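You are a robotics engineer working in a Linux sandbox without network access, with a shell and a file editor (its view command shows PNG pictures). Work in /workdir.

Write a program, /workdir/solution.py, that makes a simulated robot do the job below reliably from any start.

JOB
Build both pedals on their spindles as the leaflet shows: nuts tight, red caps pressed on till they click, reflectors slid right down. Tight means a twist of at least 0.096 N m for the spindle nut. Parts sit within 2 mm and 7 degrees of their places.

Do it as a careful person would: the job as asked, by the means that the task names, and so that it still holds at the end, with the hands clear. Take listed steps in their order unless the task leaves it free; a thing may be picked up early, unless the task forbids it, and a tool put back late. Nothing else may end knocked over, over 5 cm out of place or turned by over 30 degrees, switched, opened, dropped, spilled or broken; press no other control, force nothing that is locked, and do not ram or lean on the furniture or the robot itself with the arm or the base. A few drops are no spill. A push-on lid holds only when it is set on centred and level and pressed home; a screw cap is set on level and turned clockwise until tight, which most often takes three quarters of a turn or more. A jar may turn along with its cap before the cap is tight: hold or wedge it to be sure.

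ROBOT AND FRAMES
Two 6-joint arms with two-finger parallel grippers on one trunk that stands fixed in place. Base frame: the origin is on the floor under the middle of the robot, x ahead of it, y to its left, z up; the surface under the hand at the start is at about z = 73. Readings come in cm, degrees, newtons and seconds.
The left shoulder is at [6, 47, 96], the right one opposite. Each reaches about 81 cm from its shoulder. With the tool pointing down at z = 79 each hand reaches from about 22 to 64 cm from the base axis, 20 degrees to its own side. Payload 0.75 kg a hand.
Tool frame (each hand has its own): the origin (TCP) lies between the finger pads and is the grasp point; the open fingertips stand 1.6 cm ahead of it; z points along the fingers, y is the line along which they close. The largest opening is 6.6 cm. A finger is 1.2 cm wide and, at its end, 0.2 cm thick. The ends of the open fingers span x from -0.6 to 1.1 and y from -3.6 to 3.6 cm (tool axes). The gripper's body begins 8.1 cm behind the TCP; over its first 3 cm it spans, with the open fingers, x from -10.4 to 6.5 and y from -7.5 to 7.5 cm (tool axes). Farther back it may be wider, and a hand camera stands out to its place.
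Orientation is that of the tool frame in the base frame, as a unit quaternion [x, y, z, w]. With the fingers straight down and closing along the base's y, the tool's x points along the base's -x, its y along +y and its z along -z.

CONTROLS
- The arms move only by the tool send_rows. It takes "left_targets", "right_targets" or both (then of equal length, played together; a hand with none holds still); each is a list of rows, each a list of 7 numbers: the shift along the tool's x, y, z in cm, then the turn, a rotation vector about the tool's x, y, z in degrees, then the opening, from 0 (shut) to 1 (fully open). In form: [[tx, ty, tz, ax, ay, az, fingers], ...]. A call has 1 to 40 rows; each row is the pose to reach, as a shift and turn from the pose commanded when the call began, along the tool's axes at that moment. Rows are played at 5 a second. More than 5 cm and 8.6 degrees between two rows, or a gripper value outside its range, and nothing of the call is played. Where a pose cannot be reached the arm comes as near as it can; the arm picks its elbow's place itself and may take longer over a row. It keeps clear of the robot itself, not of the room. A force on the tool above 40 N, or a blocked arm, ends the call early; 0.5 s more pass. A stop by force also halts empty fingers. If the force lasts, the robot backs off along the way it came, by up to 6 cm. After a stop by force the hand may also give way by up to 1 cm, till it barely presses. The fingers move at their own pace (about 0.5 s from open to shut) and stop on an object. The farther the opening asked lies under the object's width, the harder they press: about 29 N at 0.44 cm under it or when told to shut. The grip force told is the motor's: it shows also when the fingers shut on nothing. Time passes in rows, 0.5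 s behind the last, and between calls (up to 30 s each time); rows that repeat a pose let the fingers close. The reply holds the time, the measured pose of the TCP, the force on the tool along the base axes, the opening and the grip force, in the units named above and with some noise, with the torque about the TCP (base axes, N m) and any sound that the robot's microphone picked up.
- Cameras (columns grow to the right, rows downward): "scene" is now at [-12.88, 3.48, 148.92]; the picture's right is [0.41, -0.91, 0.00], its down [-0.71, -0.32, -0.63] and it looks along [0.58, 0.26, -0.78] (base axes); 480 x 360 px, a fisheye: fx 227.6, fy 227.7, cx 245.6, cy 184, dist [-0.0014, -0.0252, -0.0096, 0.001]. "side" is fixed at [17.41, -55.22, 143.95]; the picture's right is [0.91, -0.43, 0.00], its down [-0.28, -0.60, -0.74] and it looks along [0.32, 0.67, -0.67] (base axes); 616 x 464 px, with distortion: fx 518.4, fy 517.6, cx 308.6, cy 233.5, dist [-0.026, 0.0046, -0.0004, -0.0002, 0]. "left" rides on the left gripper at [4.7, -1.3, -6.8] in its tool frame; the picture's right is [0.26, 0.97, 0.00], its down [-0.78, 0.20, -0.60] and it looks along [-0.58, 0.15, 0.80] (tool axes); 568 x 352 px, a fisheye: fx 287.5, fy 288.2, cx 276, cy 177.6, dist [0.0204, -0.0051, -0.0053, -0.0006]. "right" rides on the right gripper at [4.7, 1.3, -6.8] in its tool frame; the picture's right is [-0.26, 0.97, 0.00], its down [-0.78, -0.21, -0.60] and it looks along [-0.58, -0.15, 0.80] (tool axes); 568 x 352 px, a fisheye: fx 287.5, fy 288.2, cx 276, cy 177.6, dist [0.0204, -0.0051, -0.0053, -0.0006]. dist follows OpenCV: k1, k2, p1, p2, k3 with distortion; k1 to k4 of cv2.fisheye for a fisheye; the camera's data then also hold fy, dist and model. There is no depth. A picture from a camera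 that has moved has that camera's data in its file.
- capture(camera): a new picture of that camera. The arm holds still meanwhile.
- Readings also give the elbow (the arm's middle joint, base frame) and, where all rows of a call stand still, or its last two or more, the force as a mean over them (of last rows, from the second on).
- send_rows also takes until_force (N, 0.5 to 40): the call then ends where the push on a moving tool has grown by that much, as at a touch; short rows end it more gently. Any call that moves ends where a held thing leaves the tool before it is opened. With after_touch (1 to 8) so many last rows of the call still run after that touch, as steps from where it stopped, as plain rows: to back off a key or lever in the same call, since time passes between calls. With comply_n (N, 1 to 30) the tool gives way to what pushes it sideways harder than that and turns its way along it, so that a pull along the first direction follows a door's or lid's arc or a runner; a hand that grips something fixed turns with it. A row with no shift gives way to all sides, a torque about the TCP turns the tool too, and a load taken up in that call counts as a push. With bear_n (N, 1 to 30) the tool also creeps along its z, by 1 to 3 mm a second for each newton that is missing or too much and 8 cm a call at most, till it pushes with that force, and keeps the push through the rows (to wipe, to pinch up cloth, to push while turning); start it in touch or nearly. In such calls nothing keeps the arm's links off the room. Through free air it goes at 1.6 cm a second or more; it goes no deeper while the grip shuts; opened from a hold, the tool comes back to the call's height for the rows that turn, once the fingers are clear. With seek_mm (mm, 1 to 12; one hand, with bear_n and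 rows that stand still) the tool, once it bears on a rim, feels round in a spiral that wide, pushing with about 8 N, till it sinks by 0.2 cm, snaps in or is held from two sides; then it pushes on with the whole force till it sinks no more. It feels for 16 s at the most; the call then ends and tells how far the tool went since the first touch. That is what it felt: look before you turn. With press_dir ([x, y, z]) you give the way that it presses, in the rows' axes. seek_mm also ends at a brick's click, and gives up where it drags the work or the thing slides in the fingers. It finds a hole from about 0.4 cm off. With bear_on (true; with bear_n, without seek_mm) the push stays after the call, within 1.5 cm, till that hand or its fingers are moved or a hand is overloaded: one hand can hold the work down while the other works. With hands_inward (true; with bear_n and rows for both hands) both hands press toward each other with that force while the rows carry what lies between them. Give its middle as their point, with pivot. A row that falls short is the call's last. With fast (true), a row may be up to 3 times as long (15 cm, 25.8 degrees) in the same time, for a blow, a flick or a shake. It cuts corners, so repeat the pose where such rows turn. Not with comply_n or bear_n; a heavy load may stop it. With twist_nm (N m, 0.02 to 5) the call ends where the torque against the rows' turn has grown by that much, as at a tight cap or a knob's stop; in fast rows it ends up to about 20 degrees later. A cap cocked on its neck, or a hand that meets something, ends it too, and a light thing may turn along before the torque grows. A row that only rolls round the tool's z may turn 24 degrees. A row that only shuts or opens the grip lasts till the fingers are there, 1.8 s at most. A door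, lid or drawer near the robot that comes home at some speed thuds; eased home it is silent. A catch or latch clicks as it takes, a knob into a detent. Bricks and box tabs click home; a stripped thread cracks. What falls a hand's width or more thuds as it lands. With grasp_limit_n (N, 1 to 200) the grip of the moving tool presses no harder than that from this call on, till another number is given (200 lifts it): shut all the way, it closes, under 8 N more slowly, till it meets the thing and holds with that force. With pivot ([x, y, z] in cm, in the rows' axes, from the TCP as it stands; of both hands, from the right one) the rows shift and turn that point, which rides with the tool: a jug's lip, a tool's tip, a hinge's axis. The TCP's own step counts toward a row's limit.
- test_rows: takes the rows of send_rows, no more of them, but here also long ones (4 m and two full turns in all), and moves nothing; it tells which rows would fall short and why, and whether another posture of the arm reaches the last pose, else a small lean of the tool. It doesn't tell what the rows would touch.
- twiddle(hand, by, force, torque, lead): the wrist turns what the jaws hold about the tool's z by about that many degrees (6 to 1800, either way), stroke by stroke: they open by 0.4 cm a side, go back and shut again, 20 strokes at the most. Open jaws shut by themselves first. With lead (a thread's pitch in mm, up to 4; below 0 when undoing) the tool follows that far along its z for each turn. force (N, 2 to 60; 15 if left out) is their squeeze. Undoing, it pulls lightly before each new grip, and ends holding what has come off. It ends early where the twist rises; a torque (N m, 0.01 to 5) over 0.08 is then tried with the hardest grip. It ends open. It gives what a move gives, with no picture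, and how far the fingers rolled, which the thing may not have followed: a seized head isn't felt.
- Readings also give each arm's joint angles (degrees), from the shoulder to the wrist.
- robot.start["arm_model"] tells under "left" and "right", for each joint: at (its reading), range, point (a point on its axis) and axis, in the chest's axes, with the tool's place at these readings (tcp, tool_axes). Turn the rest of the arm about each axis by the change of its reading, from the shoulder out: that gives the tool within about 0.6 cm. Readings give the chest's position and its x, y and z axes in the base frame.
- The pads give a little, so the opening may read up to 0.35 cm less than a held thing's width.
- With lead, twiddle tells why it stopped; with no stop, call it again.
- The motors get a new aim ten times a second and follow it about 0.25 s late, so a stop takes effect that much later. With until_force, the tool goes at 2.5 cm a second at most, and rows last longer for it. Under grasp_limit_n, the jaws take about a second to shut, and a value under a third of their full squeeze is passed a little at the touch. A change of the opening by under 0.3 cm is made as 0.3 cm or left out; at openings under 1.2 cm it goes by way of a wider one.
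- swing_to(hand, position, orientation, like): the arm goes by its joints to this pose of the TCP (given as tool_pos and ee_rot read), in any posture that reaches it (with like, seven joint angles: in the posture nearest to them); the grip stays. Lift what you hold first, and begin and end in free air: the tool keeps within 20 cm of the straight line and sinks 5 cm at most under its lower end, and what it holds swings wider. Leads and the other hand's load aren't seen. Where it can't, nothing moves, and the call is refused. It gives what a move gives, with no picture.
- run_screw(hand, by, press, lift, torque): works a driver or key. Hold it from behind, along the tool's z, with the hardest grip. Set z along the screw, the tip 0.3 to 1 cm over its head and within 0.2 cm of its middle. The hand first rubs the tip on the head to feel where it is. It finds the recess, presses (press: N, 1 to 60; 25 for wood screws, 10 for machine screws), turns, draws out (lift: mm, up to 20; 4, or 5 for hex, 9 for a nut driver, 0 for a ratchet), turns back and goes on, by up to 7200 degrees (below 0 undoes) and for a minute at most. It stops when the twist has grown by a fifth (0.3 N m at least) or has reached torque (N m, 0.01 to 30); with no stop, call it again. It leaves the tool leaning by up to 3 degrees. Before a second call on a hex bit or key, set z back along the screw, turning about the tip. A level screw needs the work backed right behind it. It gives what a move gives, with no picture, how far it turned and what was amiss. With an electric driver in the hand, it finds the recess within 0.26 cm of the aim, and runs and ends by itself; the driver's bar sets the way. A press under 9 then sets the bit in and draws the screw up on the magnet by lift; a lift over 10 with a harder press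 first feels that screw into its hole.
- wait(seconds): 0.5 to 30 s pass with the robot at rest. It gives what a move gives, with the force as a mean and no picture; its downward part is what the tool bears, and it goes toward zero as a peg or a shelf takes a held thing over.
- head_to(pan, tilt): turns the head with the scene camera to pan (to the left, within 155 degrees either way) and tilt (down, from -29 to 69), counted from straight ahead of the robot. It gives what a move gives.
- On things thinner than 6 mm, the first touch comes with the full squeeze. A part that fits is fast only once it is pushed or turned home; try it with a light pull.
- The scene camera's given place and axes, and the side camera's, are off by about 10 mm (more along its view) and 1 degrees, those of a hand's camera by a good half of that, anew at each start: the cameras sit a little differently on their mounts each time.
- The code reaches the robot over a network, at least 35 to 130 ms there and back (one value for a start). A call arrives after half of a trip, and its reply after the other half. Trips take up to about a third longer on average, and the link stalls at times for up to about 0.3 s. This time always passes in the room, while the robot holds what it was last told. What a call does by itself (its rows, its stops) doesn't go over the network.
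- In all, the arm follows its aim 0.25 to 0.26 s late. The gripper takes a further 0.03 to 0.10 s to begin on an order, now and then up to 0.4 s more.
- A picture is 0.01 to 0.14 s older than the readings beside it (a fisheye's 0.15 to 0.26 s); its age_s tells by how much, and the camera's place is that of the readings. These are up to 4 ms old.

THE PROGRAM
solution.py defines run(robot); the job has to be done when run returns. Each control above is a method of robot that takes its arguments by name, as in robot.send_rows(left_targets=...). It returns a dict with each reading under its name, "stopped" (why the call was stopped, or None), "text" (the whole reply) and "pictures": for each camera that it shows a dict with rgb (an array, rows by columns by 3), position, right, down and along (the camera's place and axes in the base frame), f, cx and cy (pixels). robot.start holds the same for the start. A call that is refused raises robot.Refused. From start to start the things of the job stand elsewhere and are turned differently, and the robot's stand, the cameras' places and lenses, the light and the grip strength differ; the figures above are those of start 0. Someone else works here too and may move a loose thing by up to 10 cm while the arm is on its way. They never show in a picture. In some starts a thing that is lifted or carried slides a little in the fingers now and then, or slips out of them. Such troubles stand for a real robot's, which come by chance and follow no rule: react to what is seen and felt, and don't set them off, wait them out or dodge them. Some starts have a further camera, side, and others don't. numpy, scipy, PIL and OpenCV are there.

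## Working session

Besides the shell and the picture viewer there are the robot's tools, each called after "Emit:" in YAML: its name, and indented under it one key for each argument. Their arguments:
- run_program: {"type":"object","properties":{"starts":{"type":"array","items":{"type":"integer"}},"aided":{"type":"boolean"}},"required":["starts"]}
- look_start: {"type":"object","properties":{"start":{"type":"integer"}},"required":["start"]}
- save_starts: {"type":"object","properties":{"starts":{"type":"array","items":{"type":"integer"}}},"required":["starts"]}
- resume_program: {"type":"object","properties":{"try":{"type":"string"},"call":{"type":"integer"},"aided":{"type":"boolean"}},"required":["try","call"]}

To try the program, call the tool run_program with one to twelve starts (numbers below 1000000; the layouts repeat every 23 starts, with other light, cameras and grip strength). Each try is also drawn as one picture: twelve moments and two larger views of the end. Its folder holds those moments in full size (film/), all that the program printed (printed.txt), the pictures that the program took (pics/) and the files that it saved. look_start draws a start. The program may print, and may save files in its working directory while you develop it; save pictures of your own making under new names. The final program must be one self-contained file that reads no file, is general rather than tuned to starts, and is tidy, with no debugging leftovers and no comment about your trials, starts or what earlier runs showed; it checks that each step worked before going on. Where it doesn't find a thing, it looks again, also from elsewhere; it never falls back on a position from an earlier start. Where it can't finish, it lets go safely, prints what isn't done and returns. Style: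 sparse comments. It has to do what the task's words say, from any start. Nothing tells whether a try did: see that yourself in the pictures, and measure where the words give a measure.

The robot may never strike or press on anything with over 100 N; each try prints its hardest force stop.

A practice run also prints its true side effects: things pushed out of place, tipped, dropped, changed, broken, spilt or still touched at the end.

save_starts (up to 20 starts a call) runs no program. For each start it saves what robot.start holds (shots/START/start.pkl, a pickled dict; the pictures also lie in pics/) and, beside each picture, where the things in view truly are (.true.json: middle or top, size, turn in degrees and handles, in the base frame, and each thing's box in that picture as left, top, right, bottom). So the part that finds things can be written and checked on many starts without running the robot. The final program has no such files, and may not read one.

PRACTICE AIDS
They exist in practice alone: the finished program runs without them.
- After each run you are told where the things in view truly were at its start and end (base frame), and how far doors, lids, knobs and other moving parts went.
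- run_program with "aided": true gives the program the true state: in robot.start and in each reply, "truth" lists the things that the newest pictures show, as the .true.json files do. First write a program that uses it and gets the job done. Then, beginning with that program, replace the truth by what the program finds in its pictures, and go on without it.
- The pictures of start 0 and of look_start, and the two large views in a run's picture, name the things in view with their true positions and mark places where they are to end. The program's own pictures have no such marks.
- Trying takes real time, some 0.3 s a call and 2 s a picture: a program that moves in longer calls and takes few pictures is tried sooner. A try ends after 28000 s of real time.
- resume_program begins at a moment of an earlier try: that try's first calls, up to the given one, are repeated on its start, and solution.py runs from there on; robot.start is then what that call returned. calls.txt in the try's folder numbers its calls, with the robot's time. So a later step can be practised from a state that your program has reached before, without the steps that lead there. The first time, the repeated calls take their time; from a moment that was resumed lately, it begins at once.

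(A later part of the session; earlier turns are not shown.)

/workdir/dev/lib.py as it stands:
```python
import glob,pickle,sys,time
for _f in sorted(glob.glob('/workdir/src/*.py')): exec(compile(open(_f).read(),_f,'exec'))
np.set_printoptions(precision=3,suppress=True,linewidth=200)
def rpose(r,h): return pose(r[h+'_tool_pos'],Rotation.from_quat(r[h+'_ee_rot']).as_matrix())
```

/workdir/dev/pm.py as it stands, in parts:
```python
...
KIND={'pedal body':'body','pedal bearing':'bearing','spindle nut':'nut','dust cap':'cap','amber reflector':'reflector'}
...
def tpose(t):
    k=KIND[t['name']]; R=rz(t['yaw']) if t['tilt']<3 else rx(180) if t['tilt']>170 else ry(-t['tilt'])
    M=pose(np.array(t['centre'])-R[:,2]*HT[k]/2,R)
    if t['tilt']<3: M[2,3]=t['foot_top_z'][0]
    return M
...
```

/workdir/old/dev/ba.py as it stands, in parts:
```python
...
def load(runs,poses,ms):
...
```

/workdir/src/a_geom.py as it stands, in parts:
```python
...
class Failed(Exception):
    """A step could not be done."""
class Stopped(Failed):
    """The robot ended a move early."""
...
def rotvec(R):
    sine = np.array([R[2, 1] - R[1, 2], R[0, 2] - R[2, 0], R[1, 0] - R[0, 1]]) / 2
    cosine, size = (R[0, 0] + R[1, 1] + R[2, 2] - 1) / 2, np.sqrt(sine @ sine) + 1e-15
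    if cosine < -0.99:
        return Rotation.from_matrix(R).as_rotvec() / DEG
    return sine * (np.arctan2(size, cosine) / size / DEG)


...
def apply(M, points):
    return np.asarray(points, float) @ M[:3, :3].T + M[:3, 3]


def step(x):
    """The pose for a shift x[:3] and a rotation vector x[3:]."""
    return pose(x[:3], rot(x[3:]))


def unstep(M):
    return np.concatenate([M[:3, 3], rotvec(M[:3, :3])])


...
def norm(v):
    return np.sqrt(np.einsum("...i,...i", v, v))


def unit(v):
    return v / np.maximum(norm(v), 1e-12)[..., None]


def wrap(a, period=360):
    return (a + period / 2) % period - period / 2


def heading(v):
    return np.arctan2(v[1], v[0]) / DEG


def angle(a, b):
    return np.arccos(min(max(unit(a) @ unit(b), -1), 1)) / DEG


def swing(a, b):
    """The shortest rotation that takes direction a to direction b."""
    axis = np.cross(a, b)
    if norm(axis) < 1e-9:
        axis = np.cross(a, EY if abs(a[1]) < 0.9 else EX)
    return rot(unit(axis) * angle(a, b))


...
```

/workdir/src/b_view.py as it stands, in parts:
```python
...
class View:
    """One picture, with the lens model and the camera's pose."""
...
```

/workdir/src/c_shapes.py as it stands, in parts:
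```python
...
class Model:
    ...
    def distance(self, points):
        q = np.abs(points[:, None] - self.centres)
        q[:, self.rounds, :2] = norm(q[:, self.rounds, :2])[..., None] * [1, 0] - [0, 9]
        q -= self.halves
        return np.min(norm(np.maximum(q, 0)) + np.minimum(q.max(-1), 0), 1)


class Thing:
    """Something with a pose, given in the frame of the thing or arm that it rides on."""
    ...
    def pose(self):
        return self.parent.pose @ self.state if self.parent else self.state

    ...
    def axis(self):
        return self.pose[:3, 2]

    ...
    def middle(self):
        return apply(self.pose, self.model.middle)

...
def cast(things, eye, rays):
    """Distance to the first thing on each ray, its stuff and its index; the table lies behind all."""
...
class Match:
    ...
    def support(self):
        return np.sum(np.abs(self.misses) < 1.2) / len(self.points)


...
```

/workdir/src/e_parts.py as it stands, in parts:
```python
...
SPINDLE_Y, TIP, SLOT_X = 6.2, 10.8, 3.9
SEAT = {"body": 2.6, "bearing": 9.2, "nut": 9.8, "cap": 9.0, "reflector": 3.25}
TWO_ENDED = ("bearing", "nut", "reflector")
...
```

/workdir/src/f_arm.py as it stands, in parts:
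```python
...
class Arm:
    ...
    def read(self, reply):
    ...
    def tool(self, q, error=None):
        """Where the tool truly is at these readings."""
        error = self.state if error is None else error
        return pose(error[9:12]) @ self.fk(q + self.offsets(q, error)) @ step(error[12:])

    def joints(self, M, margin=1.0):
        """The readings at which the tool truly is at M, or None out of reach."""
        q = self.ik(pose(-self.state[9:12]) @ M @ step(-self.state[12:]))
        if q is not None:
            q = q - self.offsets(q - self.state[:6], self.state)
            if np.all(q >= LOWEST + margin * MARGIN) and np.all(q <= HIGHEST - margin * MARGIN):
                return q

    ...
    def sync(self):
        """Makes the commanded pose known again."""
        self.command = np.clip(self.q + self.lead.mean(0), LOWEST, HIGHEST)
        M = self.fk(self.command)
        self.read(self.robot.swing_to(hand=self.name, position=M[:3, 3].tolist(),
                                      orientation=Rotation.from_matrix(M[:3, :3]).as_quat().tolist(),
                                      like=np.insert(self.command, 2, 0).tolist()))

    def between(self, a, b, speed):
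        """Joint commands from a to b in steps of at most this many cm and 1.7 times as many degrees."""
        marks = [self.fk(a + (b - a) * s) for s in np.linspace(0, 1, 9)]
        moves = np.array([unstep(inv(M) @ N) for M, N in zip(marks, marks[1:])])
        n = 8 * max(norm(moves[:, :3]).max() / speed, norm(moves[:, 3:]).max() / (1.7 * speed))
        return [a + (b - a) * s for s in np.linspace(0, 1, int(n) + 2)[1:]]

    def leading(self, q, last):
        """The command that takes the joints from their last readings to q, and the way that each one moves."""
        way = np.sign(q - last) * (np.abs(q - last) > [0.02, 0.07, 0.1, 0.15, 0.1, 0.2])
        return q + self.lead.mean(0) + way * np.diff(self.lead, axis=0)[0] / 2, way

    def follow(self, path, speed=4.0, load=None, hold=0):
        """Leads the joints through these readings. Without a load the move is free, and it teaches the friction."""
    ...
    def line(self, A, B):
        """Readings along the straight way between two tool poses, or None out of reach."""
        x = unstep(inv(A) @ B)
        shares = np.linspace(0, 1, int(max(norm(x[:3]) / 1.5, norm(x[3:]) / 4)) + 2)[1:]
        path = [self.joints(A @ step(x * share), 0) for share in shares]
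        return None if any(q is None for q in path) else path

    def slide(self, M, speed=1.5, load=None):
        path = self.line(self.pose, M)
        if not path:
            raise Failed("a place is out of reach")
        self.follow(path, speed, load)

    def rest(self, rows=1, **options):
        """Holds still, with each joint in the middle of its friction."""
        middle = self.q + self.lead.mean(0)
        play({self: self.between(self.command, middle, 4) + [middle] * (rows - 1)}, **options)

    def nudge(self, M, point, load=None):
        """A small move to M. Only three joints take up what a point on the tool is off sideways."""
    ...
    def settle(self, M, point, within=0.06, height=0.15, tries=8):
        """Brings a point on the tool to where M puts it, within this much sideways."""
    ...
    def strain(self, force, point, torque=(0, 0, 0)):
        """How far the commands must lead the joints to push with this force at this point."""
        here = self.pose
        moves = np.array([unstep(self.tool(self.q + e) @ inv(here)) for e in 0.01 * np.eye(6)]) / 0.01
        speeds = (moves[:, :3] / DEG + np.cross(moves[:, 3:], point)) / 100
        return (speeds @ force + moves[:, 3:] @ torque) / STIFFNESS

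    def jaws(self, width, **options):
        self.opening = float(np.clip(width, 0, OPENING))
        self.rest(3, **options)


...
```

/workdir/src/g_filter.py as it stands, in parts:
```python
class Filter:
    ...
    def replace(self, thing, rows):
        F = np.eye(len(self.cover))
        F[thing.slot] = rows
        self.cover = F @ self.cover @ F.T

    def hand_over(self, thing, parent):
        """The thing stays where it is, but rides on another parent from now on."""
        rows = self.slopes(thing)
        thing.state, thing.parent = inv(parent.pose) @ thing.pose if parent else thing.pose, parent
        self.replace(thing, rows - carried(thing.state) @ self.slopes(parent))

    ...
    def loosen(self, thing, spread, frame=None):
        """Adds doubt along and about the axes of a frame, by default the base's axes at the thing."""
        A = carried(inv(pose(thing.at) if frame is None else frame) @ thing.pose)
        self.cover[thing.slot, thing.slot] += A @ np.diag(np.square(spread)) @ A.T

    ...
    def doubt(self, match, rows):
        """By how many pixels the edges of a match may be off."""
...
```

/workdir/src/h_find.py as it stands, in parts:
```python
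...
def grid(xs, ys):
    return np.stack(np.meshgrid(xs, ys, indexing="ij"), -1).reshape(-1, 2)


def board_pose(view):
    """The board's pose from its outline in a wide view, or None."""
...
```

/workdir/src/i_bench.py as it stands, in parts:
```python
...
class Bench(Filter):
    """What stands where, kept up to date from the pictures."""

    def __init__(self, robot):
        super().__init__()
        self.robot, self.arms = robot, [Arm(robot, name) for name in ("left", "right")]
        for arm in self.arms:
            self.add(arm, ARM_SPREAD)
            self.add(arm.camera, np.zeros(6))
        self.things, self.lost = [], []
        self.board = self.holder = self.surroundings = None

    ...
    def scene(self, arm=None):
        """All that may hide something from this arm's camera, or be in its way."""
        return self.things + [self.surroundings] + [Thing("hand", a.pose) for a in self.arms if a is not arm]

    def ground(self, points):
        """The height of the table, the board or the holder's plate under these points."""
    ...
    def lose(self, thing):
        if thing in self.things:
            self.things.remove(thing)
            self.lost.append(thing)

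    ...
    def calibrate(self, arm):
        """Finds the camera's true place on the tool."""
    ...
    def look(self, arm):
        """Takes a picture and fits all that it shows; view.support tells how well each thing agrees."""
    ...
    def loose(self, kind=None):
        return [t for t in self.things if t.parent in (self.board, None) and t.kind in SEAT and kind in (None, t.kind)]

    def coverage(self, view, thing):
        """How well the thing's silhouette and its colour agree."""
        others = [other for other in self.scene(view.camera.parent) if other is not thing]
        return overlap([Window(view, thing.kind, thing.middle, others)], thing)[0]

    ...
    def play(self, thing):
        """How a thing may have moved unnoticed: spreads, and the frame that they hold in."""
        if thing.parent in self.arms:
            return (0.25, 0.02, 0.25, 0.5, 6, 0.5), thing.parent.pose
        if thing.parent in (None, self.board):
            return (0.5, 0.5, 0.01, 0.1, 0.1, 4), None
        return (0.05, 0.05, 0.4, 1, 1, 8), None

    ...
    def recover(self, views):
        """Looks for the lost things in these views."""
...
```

```bash
cd /workdir; cat > src/j_plan.py <<'EOF'
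# How high over a part's foot the fingertips pinch it, how wide it is there, and how hard it is squeezed.
GRIP = {"body": (6.0, 2.5, 200), "bearing": (0.0, 1.9, 200), "nut": (0.25, 1.76, 200), "cap": (1.0, 2.6, 15),
        "reflector": (4.2, 0.55, 200)}
CORNERS = np.array([[-0.17, 0, 1.6], [0.83, 0, 1.6]])


@functools.lru_cache(None)
def hand_points(width):
    """Points on the gripper (tool axes) and the room that each one needs."""
    rows = []
    for back in np.r_[0, 0.4, 0.9, np.arange(1.5, 8.4, 0.75)]:
        xs = np.linspace(-0.17 - 0.36 * back, 0.83 + 0.2 * back, int(3 + 0.7 * back))
        ys = width / 2 + np.array([0.1 * back, min(0.22 + 0.44 * back, 3.1)])
        rows += [(x, s * y, 1.6 - back, min(0.15 * back, 0.6)) for x in xs for y in ys for s in (1, -1)]
    rows += itertools.product((-3, -1.5, 0, 1.5, 3), np.arange(-7, 7.1, 1.4), (-8.5, -11), [1.2])
    rows += [(x, y, z, 1.1) for x, z in ((-4.5, -8.7), (-6, -8.7), (-7.5, -8.7), (-9, -9.2), (-10, -9.8), (-9, -12.5),
                                         (4.7, -7.2), (6, -7.4), (6, -9.5)) for y in (-2.2, -0.7, 0.7, 2.2)]
    rows += [(0, 0, z, 4.5) for z in (-14, -17, -20)]
    return np.array(rows)


def clearance(points, room, things):
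    least = min(np.min(points[:, 2] - TABLE - room), 3)
    for thing in things:
        M, model = thing.pose, thing.model
        local = (points - M[:3, 3]) @ M[:3, :3]
        close = np.maximum(model.low - local, local - model.high).max(1) < room + least
        if close.any():
            least = min(least, np.min(model.distance(local[close]) - room[close]))
    return least


def hand_room(M, width, things, held=None):
    """How far the hand at M, with what it holds, stays clear of these things."""
    points = hand_points(round(width, 1))
    if held:
        points = np.vstack([points, np.pad(apply(held.state, held.model.points), ((0, 0), (0, 1)))])
    return clearance(apply(M, points[:, :3]), points[:, 3], things)


def effort(arm, M, rise=0):
    """How awkward a pose is, or the one that lies so much higher; inf out of reach."""
    worst = 0
    for height in {0, rise}:
        q = arm.joints(up(M, height))
        if q is None:
            return np.inf
        worst = max(worst, (max(75 - q[2], 0) / 28) ** 2 + (max(38 - q[4], 0) / 16) ** 2
                    + (max(abs(q[5]) - 160, 0) / 12) ** 2 + (q[3] / 110) ** 2)
    return worst + (max(angle(M[:3, :3] @ arm.lens[:3, 2], -EZ) - 45, 0) / 25) ** 2


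def best_clear(options, things, widths, rises, limit=np.inf):
    """Of (cost, tool pose, ...) options, the cheapest at which the hand has room, also on its way down."""
    best = None
    for cost, M, *rest in sorted(options, key=lambda option: option[0])[:80]:
        for rise, width in itertools.product(rises, widths):
            if cost < limit:
                room = hand_room(up(M, rise), width, things)
                cost += 2 * max(0.25 - room, 0) if room > 0 else np.inf
        if cost < limit:
            limit, best = cost, (cost, M, *rest)
    return best


def pinch(height, azimuth, tilt, flip):
    """The tool's pose in a part's frame, with the fingers' lowest corner on its axis at this height."""
    R = aim(azimuth, tilt, flip)
    corner = R @ (FINGERTIP - 0.5 * np.clip(R[2, 0] / 0.4, -1, 1) * EX)
    return pose((-corner[0], -corner[1], height - np.min(CORNERS @ R[2])), R)


def breadth(kind, grip):
    """A part's width between the jaws, given its pose in the tool."""
    return 2 * MODELS[kind].high[1] if kind == "reflector" and abs(grip[1, 1]) > 0.7 else GRIP[kind][1]


def radial(arm, point):
    return heading(point - arm.shoulder)


def station(arm, x, y, z, turn, tilt):
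    """A pose on the arm's own side, with the camera looking down."""
    point = np.array([x, arm.side * y, z])
    return pose(point, aim(radial(arm, point) - arm.side * turn, tilt, True))


def raised(arm, M, height):
    """A pose like M at this height or above, drawn in toward the shoulder as far as reach asks."""
    M = up(M, max(height - M[2, 3], 0))
    inward = pose(rz(radial(arm, M[:3, 3])) @ (-0.7, 0, 0))
    for _ in range(25):
        if arm.joints(M, 0) is not None:
            return M
        M = inward @ M


class Planner(Bench):
    """Chooses ways, viewpoints, grips and places."""

    def others(self, part=None):
        return [thing for thing in self.things if thing is not part] + [self.surroundings]

    def route(self, arm, goal):
        """Three legs of readings: up, across and down, no higher than is needed."""
        things = [thing for thing in self.scene(arm) if thing is not arm.held]
        width = arm.width if arm.held else max(arm.width, arm.opening)

        def room(path):
            return min(hand_room(arm.tool(q), width, things, arm.held) for q in path)

        if arm.joints(goal, 0) is None:
            raise Failed("a place is out of reach")
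        tight, best = min(room([arm.q, arm.joints(goal, 0)]) - 0.15, 0.4), (-0.8, None)
        for height in (0, 80, 83, 86, 89, 92, 96, 101):
            A, B = raised(arm, arm.pose, height), raised(arm, goal, height)
            if A is None or B is None:
                continue
            rising, sinking = arm.line(arm.pose, A), arm.line(B, goal)
            if rising and sinking:
                across = [rising[-1]] + arm.between(rising[-1], arm.joints(B, 0), 2)
                margin = min(room(across) - 1.3, room(rising + sinking) - tight)
                if margin > best[0]:
                    best = margin, [rising, across[-1:], sinking]
                if margin >= 0:
                    break
        if not best[1]:
            raise Failed("there is no free way for the hand")
        return best[1]

    def vantages(self, arm, place, distance, count):
        """Tool poses that show a place from different sides."""
        options, chosen, things = [], [], self.others(arm.held)
        for turn, tilt, flip in itertools.product(range(-100, 101, 25), (0, 15, 35, 50), (True, False)):
            R = aim(radial(arm, place) + turn, tilt, flip)
            M = pose(place - distance * R[:, 2], R)
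            eye = apply(M, arm.lens[:3, 3])
            options.append((effort(arm, M) + ((angle(eye - place, EZ) - 30) / 18) ** 2, M, eye))
        for cost, M, eye in sorted(options, key=lambda option: option[0]):
            if cost < 7 and all(angle(eye - place, other - place) > 35 for _, other in chosen):
                in_sight = cast(things, eye, unit(place - eye)[None])[0][0] > norm(place - eye) - 4.5
                if len(chosen) < count and in_sight and hand_room(M, arm.opening, things) > 1:
                    chosen.append((M, eye))
        return [M for M, _ in chosen]

    def grasps(self, part):
        """Ways to hold a part: the pose that it is taken to have, and (cost, tool pose) options that hold it alike."""
        height, flat = GRIP[part.kind][0], part.kind == "reflector"
        liked = 30 if part.kind == "body" else 0
        for tilt, flip, end in itertools.product(sorted(range(0, 71, 5), key=lambda t: abs(t - liked)), (True, False),
                                                 (np.eye(4), part.model.end_for_end)):
            frame, options = part.pose @ end, []
            for azimuth in range(0, 360, 90 if flat else 10):
                lengthwise = abs(wrap(azimuth, 180)) > 20
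                M = frame @ pinch(height + 0.22 * (part.kind == "body" and lengthwise), azimuth, tilt, flip)
                if abs(M[2, 1]) < 0.1 + 0.2 * flat and M[2, 2] < -0.3:
                    corners = apply(M, CORNERS)
                    lift = max(np.max(self.ground(corners) + 0.16 - corners[:, 2]), 0)
                    cost = ((tilt - liked) / 25) ** 2 + {"body": lengthwise, "reflector": 4 - 4 * lengthwise}.get(part.kind, 0)
                    if lift < 0.9:
                        options.append((cost + 2 * lift, up(M, lift)))
            for group in [[option] for option in options] if flat else [options]:
                yield frame if part.kind in TWO_ENDED else part.pose, group

    def placing(self, arm, part, grip, goals, rise, limit=np.inf):
        """Of (cost, goal) options, the best for a part held in this grip: cost, tool pose, goal."""
        poses = [(cost, goal.pose @ inv(grip), goal) for cost, goal in goals]
        options = [(cost + effort(arm, M, rise), M, goal) for cost, M, goal in poses if M[2, 2] < -0.3 and cost < limit]
        return best_clear(options, self.others(part), [breadth(part.kind, grip) + 1], (0, 2), limit)

    def transfer(self, part, goals, rise, limit=np.inf):
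        """The best arm and grip for taking a part to one of goals(grip): arm, tool pose, part's pose, opening."""
        best = None
        for arm in sorted(self.arms, key=lambda arm: norm(part.at - arm.shoulder)):
            for frame, options in self.grasps(part):
                options = [(cost + effort(arm, M, 2.5), M) for cost, M in options if cost < limit]
                for gap in (1.8, 0.9) if options else ():
                    width = breadth(part.kind, inv(options[0][1]) @ frame)
                    taking = best_clear(options, self.others(), (width + gap, width + 0.5), (0, 1.5, 3.5), limit - (1.8 - gap))
                    if taking:
                        cost, grip = taking[0] + 1.8 - gap, inv(taking[1]) @ frame
                        leaving = self.placing(arm, part, grip, goals(grip), rise, limit - cost)
                        if leaving:
                            limit, best = cost + leaving[0], (arm, taking[1], frame, width + gap)
                        break
        return best

    def free_spots(self, part, side):
        """Level, empty places near the robot, the best for the arm of this side first."""
        things, spots = [thing for thing in self.others(part) if thing is not self.board], []
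        reach, taken = norm(part.model.high[:2]), Thing("holder", self.workplace())
        for x, y in grid(np.arange(32, 51, 2.5), np.arange(-36, 37, 3)):
            levels = self.levels(np.array([x, y, 0]), reach + 1.2)
            point = np.array([x, y, levels[0] + 1.2])
            room = min(thing.model.distance(apply(inv(thing.pose), point[None]))[0] for thing in things + [taken])
            if len(levels) == 1 and room > reach + 3:
                spots.append((norm(point[:2] - (40, 22 * side)) / 12 + 0.4 * max(reach + 6 - room, 0), point - 1.2 * EZ))
        return sorted(spots, key=lambda spot: spot[0])

    def workplace(self):
        """Where the holder stands while the pedals are built: as near as the board allows."""
        M = self.board.pose @ pose((-14, 0, 0))
        return pose((0, -M[1, 3], 0)) @ M

    def resting(self, part, spots, lying, grip):
        """(cost, goal) options for setting a part down; upright, or also on its side."""
        level = rz(90 - heading(grip[1]))
        tilts = [(0, 0)] + [(t, 1.5) for t in (20, -20) if part.kind in ("nut", "bearing")]
        goals = []
        for tilt, extra in tilts + [(90, 8), (-90, 8)] * lying:
            R = ry(tilt) @ level
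            for (cost, point), azimuth in itertools.product(spots, range(0, 360, 20)):
                foot = point - rz(azimuth) @ R @ part.model.middle * [1, 1, 0] - EZ * np.min(part.model.points @ R[2])
                goals.append((cost + extra, Thing(part.kind, pose(foot, rz(azimuth) @ R))))
        return goals


EOF
cat > src/k_hands.py <<'EOF'
PARK = (30, 32, 100, 25, 10)
SURVEY = [(50, 8, 96, -20, 30), (58, 16, 96, -20, 30), (58, 36, 96, -20, 30), (42, 32, 96, -20, 40), (42, 8, 96, 40, 30)]
# Where a part is tried next when it catches on its way down.
PECKS = [(0, 0), (0, 0)] + [r * rz(a)[:2, 0] for r, turn in ((0.08, 0), (0.15, 30))
                            for a in turn + np.array([0, 180, 60, 240, 120, 300])]


class Hands(Planner):
    """Moves, finds, picks up and sets down."""

    def travel(self, arm, goal):
        for path, speed in zip(self.route(arm, goal), (2.5, 4, 2)):
            if np.abs(path[-1] - arm.q).max() > 0.6:
                arm.follow(path, speed)

    def park(self, arm):
        if norm(arm.pose[:3, 3] - station(arm, *PARK)[:3, 3]) > 3:
            self.travel(arm, station(arm, *PARK))

    def use(self, arm):
        """Clears the room for this arm."""
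        for other in self.arms:
            if other is not arm:
                self.park(other)
        return arm

    def views(self, arm, poses):
        views = []
        for M in poses:
            self.travel(self.use(arm), M)
            views.append(self.look(arm))
        return views

    def views_of(self, place, distance, count):
        for arm in sorted(self.arms, key=lambda arm: norm(place - arm.shoulder)):
            arm.opening = max(arm.opening, 4)
            poses = self.vantages(arm, place, distance, count)
            if poses:
                return self.views(arm, poses)
        return []

    def survey(self, arm, shift=0):
        arm.opening = OPENING
        return self.views(arm, [station(arm, x - shift, y + shift, *rest) for x, y, *rest in SURVEY])

    def search(self, part):
        """Looks for a lost part where it was last, then everywhere."""
        place = part.middle * [1, 1, 0] + EZ * (TABLE + 2)
        self.recover(self.views_of(place, 15, 2))
        for shift, arm in itertools.product((0, 5), sorted(self.arms, key=lambda arm: norm(place - arm.shoulder))):
            if part in self.lost:
                self.recover(self.survey(arm, shift))
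        if part in self.lost:
            raise Failed(f"a {part.kind} is nowhere to be seen")

    def examine(self, part):
        """Looks closely at a part whose way of lying is in doubt."""
        if part.kind == "cap" or part.axis[2] < 0.99 or len(self.levels(part.at, 1.6)) > 1 and part.kind == "nut":
            place = part.middle
            self.lose(part)
            self.recover(self.views_of(place, 7.5, 3))
            if part in self.lost:
                self.search(part)

    def confirm(self, arm, part):
        """Takes a look and makes sure that the part still lies as it did."""
        before = part.pose
        view = self.look(arm)
        turned = norm(rotvec(part.pose[:3, :3] @ before[:3, :3].T)) > 15
        if part in self.lost or norm(part.at - before[:3, 3]) > 1.5 or turned:
            raise Failed(f"a {part.kind} has been moved")
        if view.support.get(part, 0) < 0.3:
            self.lose(part)
            raise Failed(f"a {part.kind} does not lie as it seemed to")

    def pick(self, part, arm, M, frame, opening):
        """Closes the tool at M on a part that lies at frame, and lifts it."""
        self.place(part, self.board, inv(self.board.pose) @ frame, AT_REST if frame[2, 2] > 0.99 else ASKEW)
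        grip = inv(M) @ frame
        over = np.max(apply(frame, part.model.points)[:, 2]) - np.min(apply(M, CORNERS)[:, 2])
        self.use(arm).opening = opening
        self.travel(arm, raised(arm, M, M[2, 3] + over + 2.2))
        for rise in (over + 0.7, 0.5):
            self.confirm(arm, part)
            arm.slide(up(part.pose @ inv(grip), rise))
        self.confirm(arm, part)
        arm.settle(part.pose @ inv(grip), FINGERTIP, 0.08, 0.1)
        arm.jaws(0, grasp_limit_n=GRIP[part.kind][2])
        if abs(arm.width + 0.15 - breadth(part.kind, grip)) > 0.35:
            self.lose(part)
            raise Failed(f"the grip on a {part.kind} is not right")
        self.attach(arm, part)
        arm.slide(up(arm.pose, 2.5))
        self.check_grip(arm)

    def attach(self, arm, part):
        """The jaws have drawn the part to their middle and squared it up."""
        state = inv(arm.pose) @ part.pose
        point = apply(state, apply(inv(state), FINGERTIP - 0.3 * EZ) * EZ)
        closing = np.round(state[1, :3]) if part.kind == "reflector" else state[1, :3] * [1, 1, 0]
        squared = pose(point * [1, 0, 1], swing(state[:3, :3] @ closing, EY)) @ pose(-point) @ state
        self.place(part, arm, squared, (0, 0, 0, 0, 0, 3 * (part.kind == "body")))
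        self.loosen(part, (0.1, 0.02, 0.08, 0.5, 1.5, 0.5), arm.pose @ pose(point))
        arm.held = part

    def check_grip(self, arm):
        part = arm.held
        if arm.width < 0.25:
            raise Failed(f"a {part.kind} has slipped out")
        return self.look(arm)

    def release(self, arm, parent, state, spread):
        """Lets go of the part, which then sits at this pose on its new parent, and rises clear of it."""
        part = arm.held
        over = np.max(apply(part.pose, part.model.points)[:, 2]) - np.min(apply(arm.pose, CORNERS)[:, 2])
        arm.jaws(arm.width + 1.2)
        arm.held = None
        self.place(part, parent, state, spread)
        arm.slide(up(arm.pose, over + 1.5))

    def sink(self, arm, goal, floor, offset=(0, 0)):
        """Lowers the held part toward a goal under a light push. Returns the height over it at which it stays."""
        part = arm.held
        heights = [part.at[2] - goal.at[2]]
        while heights[-1] > floor and (len(heights) < 4 or heights[-4] - heights[-1] > 0.07):
            target = pose((*offset, heights[-1] - 0.25)) @ goal.pose @ inv(part.state)
            arm.nudge(target, part.state[:3, 3], np.zeros(6))
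            heights.append(part.at[2] - goal.at[2])
        return heights[-1]

    def hover(self, arm, goal, height, offset=(0, 0), tries=8):
        part = arm.held
        arm.settle(pose((*offset, height)) @ goal.pose @ inv(part.state), part.state[:3, 3], 0.05, 0.15, tries)

    def carry(self, arm, goals, rise):
        """Brings the held part over the best of the goals, and returns that one."""
        part = arm.held
        plan = self.placing(arm, part, part.state, goals, rise)
        if not plan:
            raise Failed(f"a {part.kind} is held the wrong way")
        self.travel(arm, up(plan[1], rise))
        self.check_grip(arm)
        return plan[2]

    def set_down(self, arm, goals):
        part = arm.held
        goal = self.carry(arm, goals, 2.5)
        arm.slide(up(goal.pose @ inv(part.state), 0.35))
        self.sink(arm, goal, -0.05)
        M = pose(goal.at, swing(goal.axis, EZ) @ goal.pose[:3, :3]) if goal.axis[2] > 0.5 else goal.pose
        M[2, 3] = self.ground(goal.middle[None])[0] - np.min(part.model.points @ M[2, :3])
        self.release(arm, self.board, inv(self.board.pose) @ M, AT_REST)
        self.look(arm)

    def restage(self, part, side):
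        """Moves a part to a free place where the arm of this side can take it, and rights it as far as one grip can."""
        spots = self.free_spots(part, side)
        for some in (spots[:4], spots[4:60:6]):
            goals = functools.partial(self.resting, part, some, part.axis[2] < -0.5)
            plan = self.transfer(part, goals, 2.5)
            if plan:
                self.pick(part, *plan)
                return self.set_down(plan[0], goals(part.state))
        raise Failed(f"a {part.kind} lies where no hand can take it")

    def fetch(self, part, side, goals, rise):
        """Takes a part so that it can go to one of the goals. Returns the arm that holds it."""
        for turn in range(4):
            if part in self.lost:
                self.search(part)
            self.examine(part)
            plan = self.transfer(part, lambda grip: goals, rise, 8 + 3 * turn)
            if plan:
                self.pick(part, *plan)
                return plan[0]
            self.restage(part, side)
        raise Failed(f"there is no good grip on a {part.kind}")

    def insert(self, arm, goals, entry, depth):
        """Brings the held part over a goal, and down from the entry's height above it till it is within depth."""
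        part = arm.held
        goal = self.carry(arm, goals, entry + 1)
        for height in (entry + 0.5, entry + 0.25):
            self.hover(arm, goal, height)
            self.check_grip(arm)
        height, misses = entry, 0
        while misses < len(PECKS):
            self.hover(arm, goal, height + 0.25, PECKS[misses], 6)
            before, height = height, self.sink(arm, goal, depth, PECKS[misses])
            if height <= depth:
                return goal
            if height < before - 0.5 or misses % 4 == 1:
                self.hover(arm, goal, height + 0.3, tries=3)
                self.check_grip(arm)
            misses = 0 if height < before - 0.5 else misses + 1
        raise Failed(f"a {part.kind} does not go down")

    def make_safe(self):
        """After trouble: sets down what is held, notes what has fallen, and opens the hands."""
        for arm in self.arms:
            arm.rest(2)
            part = arm.held
            if part and arm.width > 0.25:
                spots = self.free_spots(part, arm.side)
                self.set_down(arm, self.resting(part, spots[:12], True, part.state))
            elif part:
                arm.held = None
                self.put(part, part.pose, AT_REST)
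                self.lose(part)
            arm.jaws(max(arm.width + 1, arm.opening, 2.4) if arm.opening < arm.width + 0.5 else arm.opening)


EOF
cat > src/l_job.py <<'EOF'
SEATED = (0.04, 0.04, 0.03, 0.4, 0.4, 2)


class Job(Hands):
    """The steps of the leaflet. A seat is named by its kind, its side and, for a reflector, its slot."""

    def __init__(self, robot):
        super().__init__(robot)
        self.mounted, self.done, self.home = {}, [], None

    def arm_of(self, side):
        return self.arms[side < 0]

    def find_board(self):
        for arm in self.arms:
            arm.sync()
            arm.follow([arm.joints(station(arm, *PARK))])
        for pan, tilt in ((0, 45), (0, 35), (15, 55), (-15, 55)):
            self.robot.head_to(pan=pan, tilt=tilt)
            M = board_pose(View(self.robot.capture(camera="scene")["pictures"]["scene"]))
            if M is not None:
                break
        else:
            raise Failed("the board is nowhere to be seen")
        self.board = self.new("board", None, M, (1.5, 1.5, 0.001, 0.001, 0.001, 2))
        self.surroundings = Thing("surroundings", np.eye(4), self.board)
        self.holder = self.new("holder", self.board, np.eye(4), (0.06, 0.06, 0.001, 0.001, 0.001, 0.3))
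        for kind, side in itertools.product(STANDS, (1, -1)):
            for x, y, z in STANDS[kind]:
                self.new(kind, self.board, pose((x, side * y, z), rz(90)), (0.03, 0.03, 0.02, 0.3, 0.3, 1))
        for kind, side in itertools.product(("body", "cap", "nut"), (1, -1)):
            self.lose(self.new(kind, self.board, pose((-8, side * 16, 0)), np.zeros(6)))

    def take_stock(self):
        views = []
        for arm in self.arms:
            for place in SURVEY:
                self.travel(self.use(arm), station(arm, *place))
                if self.calibrate(arm):
                    break
            views += self.survey(arm)
            if not arm.locked:
                raise Failed(f"the {arm.name} camera does not make out the board")
        self.recover(views)
        while self.lost:
            self.search(self.lost[0])

    def together(self, poses):
        """Moves both hands through these lists of poses, a row for each."""
        commands = {}
        for arm in self.arms:
            path = [arm.joints(M, 0) for M in poses[arm]]
            if any(q is None for q in path):
                raise Failed("the holder is out of reach")
            commands[arm] = [arm.leading(q, last)[0] for q, last in zip(path, [arm.q] + path)]
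        play(commands)

    def holder_way(self, start, end):
        """Poses of the holder between its home and the workplace; it swerves only once it is past the posts."""
        x = unstep(inv(start) @ end)
        shares = np.linspace(0, 1, int(norm(x[:3]) / 0.55) + 3)
        swerve = shares ** 2 if x[0] < 0 else 1 - (1 - shares) ** 2
        return [start @ step(x * [s, t, 0, 0, 0, s]) for s, t in zip(shares, swerve)]

    def hauling(self, arm, way):
        """Tool poses that keep hold of a spindle's collar along the holder's way."""
        return [M @ pose((0, arm.side * SPINDLE_Y, 0)) @ pinch(2.0, -60 * arm.side, tilt, True) @ pose((0, 0, 0.5))
                for M, tilt in zip(way, np.linspace(38, 24, len(way)))]

    def in_the_way(self):
        """A loose part that the holder or the hands would meet, or None."""
        way = self.holder_way(self.holder.pose, self.workplace())
        hands = [M for arm in self.arms for M in self.hauling(arm, way)]
        hands += [up(self.hauling(arm, way)[0], rise) for arm in self.arms for rise in (2, 4, 6)]
        for part in self.loose():
            if part.kind not in STANDS:
                points = apply(part.pose, part.model.points)
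                if (clearance(points, 0 * points[:, 0], [Thing("holder", up(M, dz)) for M in way for dz in (0, -1)]) < 0.15
                        or min(self.holder.model.distance(apply(inv(M), points)).min() for M in way) < 1.3
                        or min(hand_room(M, 3.2, [part]) for M in hands) < 0.4):
                    return part

    def draw_holder_near(self):
        for _ in range(8):
            while self.lost:
                self.search(self.lost[0])
            part = self.in_the_way()
            if not part:
                break
            self.examine(part)
            self.restage(part, np.sign(part.at[1]))
        else:
            raise Failed("the holder's way cannot be cleared")
        if not self.home:
            self.home = self.add(Thing("home", self.holder.state, self.board), np.zeros(6))
            self.hand_over(self.home, None)
        self.take_holder(lambda arm: self.hauling(arm, [self.holder.pose])[0], 3.2)
        if self.lost or self.in_the_way():
            raise Failed("something has been put in the holder's way")
        for arm in self.arms:
            arm.jaws(0, grasp_limit_n=200)
            if not 1.5 < arm.width < 2.3:
                raise Failed("the grip on a spindle is not right")
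        self.move_holder(self.workplace(), self.hauling)
        for arm in self.arms:
            arm.jaws(3.2)
        self.leave_holder()
        if norm(self.holder.at - self.workplace()[:3, 3]) > 2.5:
            raise Failed("the holder has not come along")

    def take_holder(self, goal, opening):
        for arm in self.arms:
            arm.opening = opening
            self.travel(arm, goal(arm) @ pose((0, 0, -3.5)))
            for back in (1.2, 0):
                self.confirm(arm, self.holder)
                arm.slide(goal(arm) @ pose((0, 0, -back)))
            arm.settle(goal(arm), FINGERTIP, 0.12)

    def move_holder(self, end, grips):
        """Slides the holder with both hands. The board may creep along; what lies on the table does not."""
        way, start = self.holder_way(self.holder.pose, end), self.arms[0].pose
        for part in self.loose() + self.lost:
            if self.ground(part.middle[None])[0] == TABLE:
                self.hand_over(part, None)
        try:
            self.together({arm: grips(arm, way) for arm in self.arms})
        finally:
            reached = min(way, key=lambda M: abs(norm(M[:3, 3] - way[0][:3, 3]) - norm((self.arms[0].pose - start)[:3, 3])))
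            self.loosen(self.board, (0.6, 0.3, 0, 0, 0, 0.5))
            self.place(self.holder, self.board, inv(self.board.pose) @ reached, (0.7, 0.4, 0.001, 0.001, 0.001, 1.5))

    def leave_holder(self):
        for arm in self.arms:
            arm.slide(arm.pose @ pose((0, 0, -4)))
            self.look(arm)
        for arm in self.arms:
            self.park(arm)
            self.views(arm, [station(arm, 46, 6, 94, -20, 20)])

    def shoving(self, arm, way):
        """Tool poses that keep a front corner of the holder between the open fingers."""
        corner = pose((-PLATE.half[0], arm.side * PLATE.half[1], 0), rz(-45 * arm.side)) @ pose((0.35, 0, 0))
        return [M @ corner @ pinch(0.25, 0, 30, False) for M in way]

    def push_holder_back(self):
        self.take_holder(lambda arm: self.shoving(arm, [self.holder.pose @ pose((-0.4, 0, 0))])[0], 2.5)
        for _ in range(4):
            self.move_holder(self.home.pose, self.shoving)
            for arm in self.arms:
                self.look(arm)
            if apply(inv(self.home.pose), self.holder.at)[0] > -0.2:
                break
        self.leave_holder()
        if norm(self.holder.at - self.home.at) > 2:
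            raise Failed("the holder is not back in its place")

    def seat(self, kind, side, slot):
        """The parent that a part sits on in the end, and its pose there."""
        if kind == "reflector":
            body = self.mounted["body", side, 0]
            outward = np.sign(body.state[1, 0]) * side
            return body, pose((slot * outward * SLOT_X, 0, SEAT[kind] - SEAT["body"]))
        return self.holder, pose((0, side * SPINDLE_Y, SEAT[kind]))

    def mount(self, kind, side, slot):
        """Fetches a part and puts it on, as far down as it goes without force."""
        parts = self.loose(kind) + [part for part in self.lost if part.kind == kind]
        part = max(parts, key=lambda part: side * part.at[1])
        parent, state = self.seat(kind, side, slot)
        entry, let_go, depth = ENTRY[kind]
        turns = (0, 180) if kind == "reflector" else range(0, 360, 10)
        goals = [(0, Thing(kind, up(state, let_go - SEAT[kind]) @ pose(R=rz(turn)), parent)) for turn in turns]
        arm = self.fetch(part, side, goals, entry - let_go + 1)
        goal = self.insert(arm, goals, entry - let_go, depth)
        falls = let_go - SEAT[kind] if kind == "reflector" else 0
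        self.release(arm, parent, up(goal.state, -falls), SEATED)
        self.mounted[kind, side, slot] = part
        self.loosen(part, (0, 0, 0.3, 1, 1, 3), part.pose)
        self.inspect(arm, part)

    def inspect(self, arm, part):
        """Looks at a mounted part and returns the height of its foot over the board."""
        view = self.look(arm)
        if view.support.get(part, 0) < GOOD and self.coverage(view, part) < 0.3 and part.kind != "bearing":
            self.mounted = {seat: other for seat, other in self.mounted.items() if other is not part}
            self.put(part, part.pose, AT_REST)
            self.lose(part)
            raise Failed(f"a {part.kind} has not stayed in its place")
        return part.at[2] - self.board.at[2]

    def from_above(self, arm, side, azimuths, x=FINGERTIP[0]):
        """Poses of the upright tool with its fingertips at a given height on a spindle's axis."""
        def goal(azimuth, height):
            return self.holder.pose @ pose((0, side * SPINDLE_Y, height), aim(azimuth, 0, False)) @ pose((-x, 0, -1.6))

        return functools.partial(goal, min(azimuths, key=lambda azimuth: effort(arm, goal(azimuth, TIP), 2)))

    def approach(self, arm, goal, part, height, opening):
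        self.use(arm).opening = opening
        self.travel(arm, goal(max(height, TIP) + 1.5))
        self.inspect(arm, part)
        arm.slide(goal(height + 0.4))
        self.inspect(arm, part)
        arm.settle(goal(height), FINGERTIP)

    def roll(self, arm, to, pace, **options):
        """Turns the last joint alone to this reading, by so many degrees a row."""
        steps = np.linspace(arm.command[5], to, int(abs(to - arm.command[5]) / pace) + 2)[1:]
        play({arm: [np.r_[arm.command[:5], value] for value in steps]}, **options)

    def tip_height(self, arm):
        return apply(arm.pose, FINGERTIP)[2] - self.board.at[2]

    def line_up(self, body, side):
        """Turns a body on its spindle till it lies along the holder."""
        arm = self.arm_of(side)
        for _ in range(4):
            yaw = heading(body.state[:, 0])
            turn = wrap(90 - yaw, 180)
            if abs(turn) < 2:
                return
            safe = [a for a in (yaw, yaw + 180) if effort(arm, self.from_above(arm, side, [a + turn], 0)(TIP)) < np.inf
                    and abs(arm.joints(self.from_above(arm, side, [a + turn], 0)(TIP))[5] - side * turn) < 168]
            self.approach(arm, self.from_above(arm, side, safe or [yaw, yaw + 180], 0), body, SEAT["body"] + 5.5, 4)
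            arm.jaws(0, grasp_limit_n=15)
            start = arm.q[5]
            self.roll(arm, np.clip(arm.command[5] + side * turn, -170, 170), 6)
            body.state = body.state @ pose(R=rz(side * (arm.q[5] - start)))
            self.loosen(body, (0.02, 0.02, 0.1, 0.3, 0.3, 2 + 0.05 * abs(turn)))
            arm.jaws(4)
            arm.slide(up(arm.pose, 4))
            self.inspect(arm, body)
        raise Failed("a body does not line up")

    def press(self, part, side, opening, strongest):
        """Pushes a part down its spindle with both fingertips, ever harder, till it is home."""
        arm, length = self.arm_of(side), part.model.high[2]
        goal = self.from_above(arm, side, range(0, 360, 15))
        self.approach(arm, goal, part, part.state[2, 3] + length + 0.3, opening)
        force, height, arm.clicked = 0, self.tip_height(arm), False
        try:
            while force <= strongest and not arm.clicked:
                arm.nudge(goal(height - 0.15), FINGERTIP, arm.strain(-force * EZ, apply(arm.pose, FINGERTIP)))
                before, height = height, self.tip_height(arm)
                if height > before - 0.04:
                    force += 4 if height > SEAT[part.kind] + length + 0.1 else 10
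        except Stopped:
            height = min(height, self.tip_height(arm))
        arm.slide(goal(TIP + 2))
        self.place(part, self.holder, pose((0, side * SPINDLE_Y, max(height - length, SEAT[part.kind]))), SEATED)
        self.loosen(part, (0, 0, 0.1, 0, 0, 0))
        if max(height - length, self.inspect(arm, part)) > SEAT[part.kind] + 0.2 and not arm.clicked:
            raise Failed(f"a {part.kind} does not go home")

    def screw(self, nut, side):
        """Runs a nut down, stroke by stroke, and tightens it."""
        arm, clockwise, height = self.arm_of(side), -side, SEAT["nut"] + 0.35
        self.approach(arm, self.from_above(arm, side, range(0, 360, 15), 0), nut, height, 2.9)
        for stroke in range(12):
            self.roll(arm, -168 * clockwise, 22)
            if stroke % 3 == 2:
                self.inspect(arm, nut)
            azimuth = heading(-(inv(self.holder.pose) @ arm.pose)[:, 0])
            arm.settle(self.from_above(arm, side, [azimuth], 0)(height), 1.6 * EZ, 0.08)
            arm.jaws(0, grasp_limit_n=200)
            if abs(arm.width - 1.66) > 0.3:
                raise Failed("the grip on a nut is not right")
            start, tight = arm.q[5], self.stroke(arm, clockwise)
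            sunk = min(abs(arm.q[5] - start) / 3600, nut.state[2, 3] - SEAT["nut"])
            nut.state = up(nut.state, -sunk)
            self.loosen(nut, (0, 0, 0.05, 0, 0, 0))
            arm.jaws(2.9)
            if tight:
                break
        arm.slide(up(arm.pose, 2.5))
        self.loosen(nut, (0, 0, 0.15, 0, 0, 0))
        if self.inspect(arm, nut) > SEAT["nut"] + 0.25 or not tight:
            raise Failed("a nut does not come tight")

    def stroke(self, arm, clockwise):
        """Turns the held nut on. True once it resists with more than the twist that it needs."""
        while clockwise * arm.q[5] < 160:
            try:
                self.roll(arm, 168 * clockwise, 10, twist_nm=0.09)
            except Stopped:
                for _ in range(14):
                    if clockwise * arm.q[5] > 168 or arm.width < 1.3:
                        return False
                    self.roll(arm, arm.q[5] + 4 * clockwise, 1.5)
                    if arm.reply[arm.name + "_moment"][2] > 0.19:
                        return True
        return False

    def build(self, kind, side, slot=0):
        if (kind, side, slot) not in self.mounted:
            self.mount(kind, side, slot)
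        part = self.mounted[kind, side, slot]
        if kind == "body":
            self.line_up(part, side)
        elif kind == "bearing":
            self.press(part, side, 1.2, 24)
        elif kind == "nut":
            self.screw(part, side)
        elif kind == "cap":
            self.press(part, side, 0.8, 24)
        if part.at[2] - self.board.at[2] > SEAT[kind] + 0.35:
            raise Failed(f"a {kind} stands too high")

    def attempt(self, action, *arguments):
        """Does a step; after trouble it makes all safe and tries again."""
        for tries_left in range(4, -1, -1):
            try:
                return action(*arguments)
            except (Failed, self.robot.Refused) as trouble:
                print("Trouble:", trouble)
                self.make_safe()
                if not tries_left:
                    raise Failed(trouble)

    def steps(self):
        steps = [("finding the board", self.find_board), ("finding the parts", self.take_stock),
                 ("drawing the holder near", self.draw_holder_near)]
        for kind, arm in itertools.product(("body", "bearing", "nut", "cap"), self.arms):
            steps.append((f"the {arm.name} {kind}", self.build, kind, arm.side))
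        for arm, (name, slot) in itertools.product(self.arms, (("inner", -1), ("outer", 1))):
            steps.append((f"the {arm.name} {name} reflector", self.build, "reflector", arm.side, slot))
        return steps + [("pushing the holder back", self.push_holder_back)]


# Heights of a part's foot: where it meets the work, where it is let go, and how near to that it has to come.
ENTRY = {"body": (TIP, 2.6, 0.12), "bearing": (TIP, 10.6, 0.14), "nut": (TIP, 10.4, 0.15), "cap": (TIP, 9.4, 0.2),
         "reflector": (8.7, 5.6, 0.1)}


def run(robot):
    job = Job(robot)
    steps = job.steps()
    try:
        while steps:
            job.attempt(*steps[0][1:])
            steps.pop(0)
        print("Both pedals are built.")
    except Failed as trouble:
        print(f"Not done ({trouble}):", ", ".join(step[0] for step in steps))
    for arm in job.arms:
        job.park(arm)
EOF
```

```text
(no output)
```

```bash
cd /workdir; python - <<'EOF'
def sub(fn,a,b,n=1):
    s=open(fn).read(); assert a in s,(fn,a); open(fn,'w').write(s.replace(a,b,n))
J='src/l_job.py'; K='src/k_hands.py'
s=open(J).read()
a=s.index('            safe = [a for'); b=s.index('            arm.jaws(0, grasp_limit_n=15)')
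s=s[:a]+'''            goal = self.from_above(arm, side, (yaw + turn / 2, yaw + turn / 2 + 180), pose(R=rz(turn / 2)))
            self.approach(arm, goal, body, SEAT["body"] + 5.5, 4)
'''+s[b:]
a=s.index('    def from_above('); b=s.index('    def approach(')
s=s[:a]+'''    def from_above(self, arm, side, azimuths, offset=np.eye(4)):
        """The pose of the upright tool on a spindle's axis, as a function of its fingertips' height."""
        def goal(azimuth, height):
            return self.holder.pose @ pose((0, side * SPINDLE_Y, height + 1.6), aim(azimuth, 0, False)) @ offset

        def rolled(azimuth):
            q = arm.joints(goal(azimuth, TIP), 0)
            return np.inf if q is None else abs(q[5])

        return functools.partial(goal, min(azimuths, key=rolled))

'''+s[b:]
s=s.replace('self.from_above(arm, side, range(0, 360, 15))','self.from_above(arm, side, range(0, 360, 15), pose(-FINGERTIP * EX))')
s=s.replace('range(0, 360, 15), 0), nut','range(0, 360, 15)), nut').replace('[azimuth], 0)(height)','[azimuth])(height)')
a=s.index('                points = apply(part.pose, part.model.points)'); b=s.index('                    return part')
s=s[:a]+'''                gaps = [self.holder.model.distance(apply(inv(M) @ part.pose, part.model.points)).min() for M in way]
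                if min(gaps) < min(1.5, gaps[0] - 0.2) or min(hand_room(M, 3.2, [part]) for M in hands) < 0.4:
'''+s[b:]
s=s.replace('pinch(0.25, 0, 30, False)','pinch(0.5, 0, 30, False)')
s=s.replace('''        for _ in range(4):
            self.move_holder(self.home.pose, self.shoving)
            for arm in self.arms:
                self.look(arm)
            if apply(inv(self.home.pose), self.holder.at)[0] > -0.2:
                break
''','''        beyond = np.zeros(6)
        for _ in range(4):
            self.move_holder(self.home.pose @ step(beyond), self.shoving)
            for arm in self.arms:
                self.look(arm)
            short = unstep(inv(self.holder.pose) @ self.home.pose) * [1, 1, 0, 0, 0, 1]
            if short[0] < 0.15:
                break
            beyond += 0.8 * short
''')
open(J,'w').write(s)
sub(K,'''        self.place(part, self.board, inv(self.board.pose) @ frame, AT_REST if frame[2, 2] > 0.99 else ASKEW)
''','''        if frame[:3, 2] @ part.axis < 0:
            self.place(part, self.board, inv(self.board.pose) @ frame, ASKEW)
''')
sub(K,'''            arm.jaws(max(arm.width + 1, arm.opening, 2.4) if arm.opening < arm.width + 0.5 else arm.opening)
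''','''            if not arm.opening:
                arm.jaws(arm.width + 1.2)
''')
EOF
cat > dev/fake.py <<'EOF'
# kinematic dry run of the planner on the saved layouts
from pm import *
import lib, json
from layouts import things as truth_of
class R:
    class Refused(Exception): pass
def fplay(commands,**o):
    for arm,C in commands.items():
        C=np.array(C); prev=arm.command; N[0]+=1+len(C)//40
        for c in C:
            x=unstep(inv(arm.fk(prev))@arm.fk(c)); assert norm(x[:3])<5 and (norm(x[3:])<8.6 or norm(x[:5])<.01 and abs(x[5])<24),x; prev=c
        old=arm.q; arm.command=C[-1]; arm.q=C[-1].copy(); arm.pose=arm.tool(arm.q)
        if arm.opening>0: arm.width=arm.opening
        elif arm.width>0: arm.width=JOB[0].expect
        if 'twist_nm' in o: arm.q[5]=0; arm.command[5]=0; arm.pose=arm.tool(arm.q); arm.reply={arm.name+'_moment':[0,0,1]}; raise Stopped('twist')
lib.play=fplay; lib.LEAD=np.zeros((2,6)); lib.LEAD_LIMITS=(lib.LEAD,lib.LEAD); N=[0,0]; JOB=[0]
class V:
    support=property(lambda s:{t:1 for t in JOB[0].things})
class F(Job):
    expect=1.84
    def look(s,arm): N[1]+=1; return V()
    def lose(s,t): pass
    def recover(s,v): pass
    def press(s,part,side,*a):
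        arm=s.arm_of(side); s.approach(arm,s.from_above(arm,side,range(0,360,15),pose(-FINGERTIP*EX)),part,11.5,1); part.state[2,3]=SEAT[part.kind]
    def screw(s,nut,side): s.expect=1.66; nut.state[2,3]=9.8; Job.screw(s,nut,side)
    def line_up(s,*a): s.expect=2.4; Job.line_up(s,*a)
    def pick(s,part,arm,M,frame,op):
        s.expect=breadth(part.kind,inv(M)@frame)-.1; LOG.append('%s%s%d%s%s'%(part.kind[:2],arm.name[0].upper(),angle(M[:3,2],-EZ)+.5,'f' if M[2,0]>.01 else '','' if op-s.expect>1.5 else '!')+'/%.0f'%effort(arm,M)); Job.pick(s,part,arm,M,frame,op); s.expect=1.84
    def set_down(s,arm,g): p=arm.held; Job.set_down(s,arm,g); LOG[-1]+='>(%.0f,%.0f,t%.0f)'%(*p.at[:2],angle(p.axis,EZ))
    def insert(s,arm,*a): g=Job.insert(s,arm,*a); LOG[-1]+=':%.0f'%effort(arm,arm.pose); return g
    def route(s,arm,goal):
        legs=Job.route(s,arm,goal); th=[t for t in s.scene(arm) if t is not arm.held]
        r=min(hand_room(arm.tool(q),arm.width,th,arm.held) for q in [legs[0][-1]]+arm.between(legs[0][-1],legs[1][-1],2))
        if r<1.25: LOG.append('[room %.1f]'%r)
        return legs
def layout(s):
    T=truth_of(s); y0=np.mean([t['centre'][1] for t in T if t['name']=='pedal bearing']); r=R(); r.start=pickle.load(open(f'/workdir/shots/{s}/start.pkl','rb'))
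    b=JOB[0]=F(r); b.board=b.new('board',None,pose((58.5,y0,74.2)),np.ones(6)); b.surroundings=Thing('surroundings',np.eye(4),b.board); b.holder=b.new('holder',b.board,np.eye(4),np.ones(6))
    for t in T:
        if t['name'] in KIND: b.new(KIND[t['name']],b.board,inv(b.board.pose)@tpose(t),np.ones(6))
    for a in b.arms: a.command=a.q; a.follow([a.joints(station(a,*PARK))])
    return b
if __name__=='__main__':
  for s in map(int,sys.argv[1:]) if sys.argv[1:] else range(23):
    LOG=[]; N[:]=0,0; t0=time.time(); b=layout(s)
    try:
        for st in b.steps()[2:]: st[1](*st[2:])
    except Failed as e: LOG.append(f'FAILED {st[0]}: {e}')
    print(s,'%ds'%(time.time()-t0),N,' '.join(LOG),flush=True)
EOF
cd dev; OMP_NUM_THREADS=1 python fake.py 0 4
```

```text
Traceback (most recent call last):
  File "/workdir/dev/fake.py", line 48, in <module>
    for st in b.steps()[2:]: st[1](*st[2:])
                             ~~~~~^^^^^^^^^
  File "/workdir/src/l_job.py", line 301, in build
    self.mount(kind, side, slot)
    ~~~~~~~~~~^^^^^^^^^^^^^^^^^^
  File "/workdir/src/l_job.py", line 175, in mount
    arm = self.fetch(part, side, goals, entry - let_go + 1)
  File "/workdir/src/k_hands.py", line 177, in fetch
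    self.restage(part, side)
    ~~~~~~~~~~~~^^^^^^^^^^^^
  File "/workdir/src/k_hands.py", line 161, in restage
    plan = self.transfer(part, goals, 2.5)
  File "/workdir/src/j_plan.py", line 182, in transfer
    leaving = self.placing(arm, part, grip, goals(grip), rise, limit - cost)
                                            ~~~~~^^^^^^
  File "/workdir/src/j_plan.py", line 210, in resting
    for tilt, extra in tilts + [(90, 8), (-90, 8)] * lying:
                               ~~~~~~~~~~~~~~~~~~~~^~~~~~~
TypeError: can't multiply sequence by non-int of type 'numpy.bool'
```

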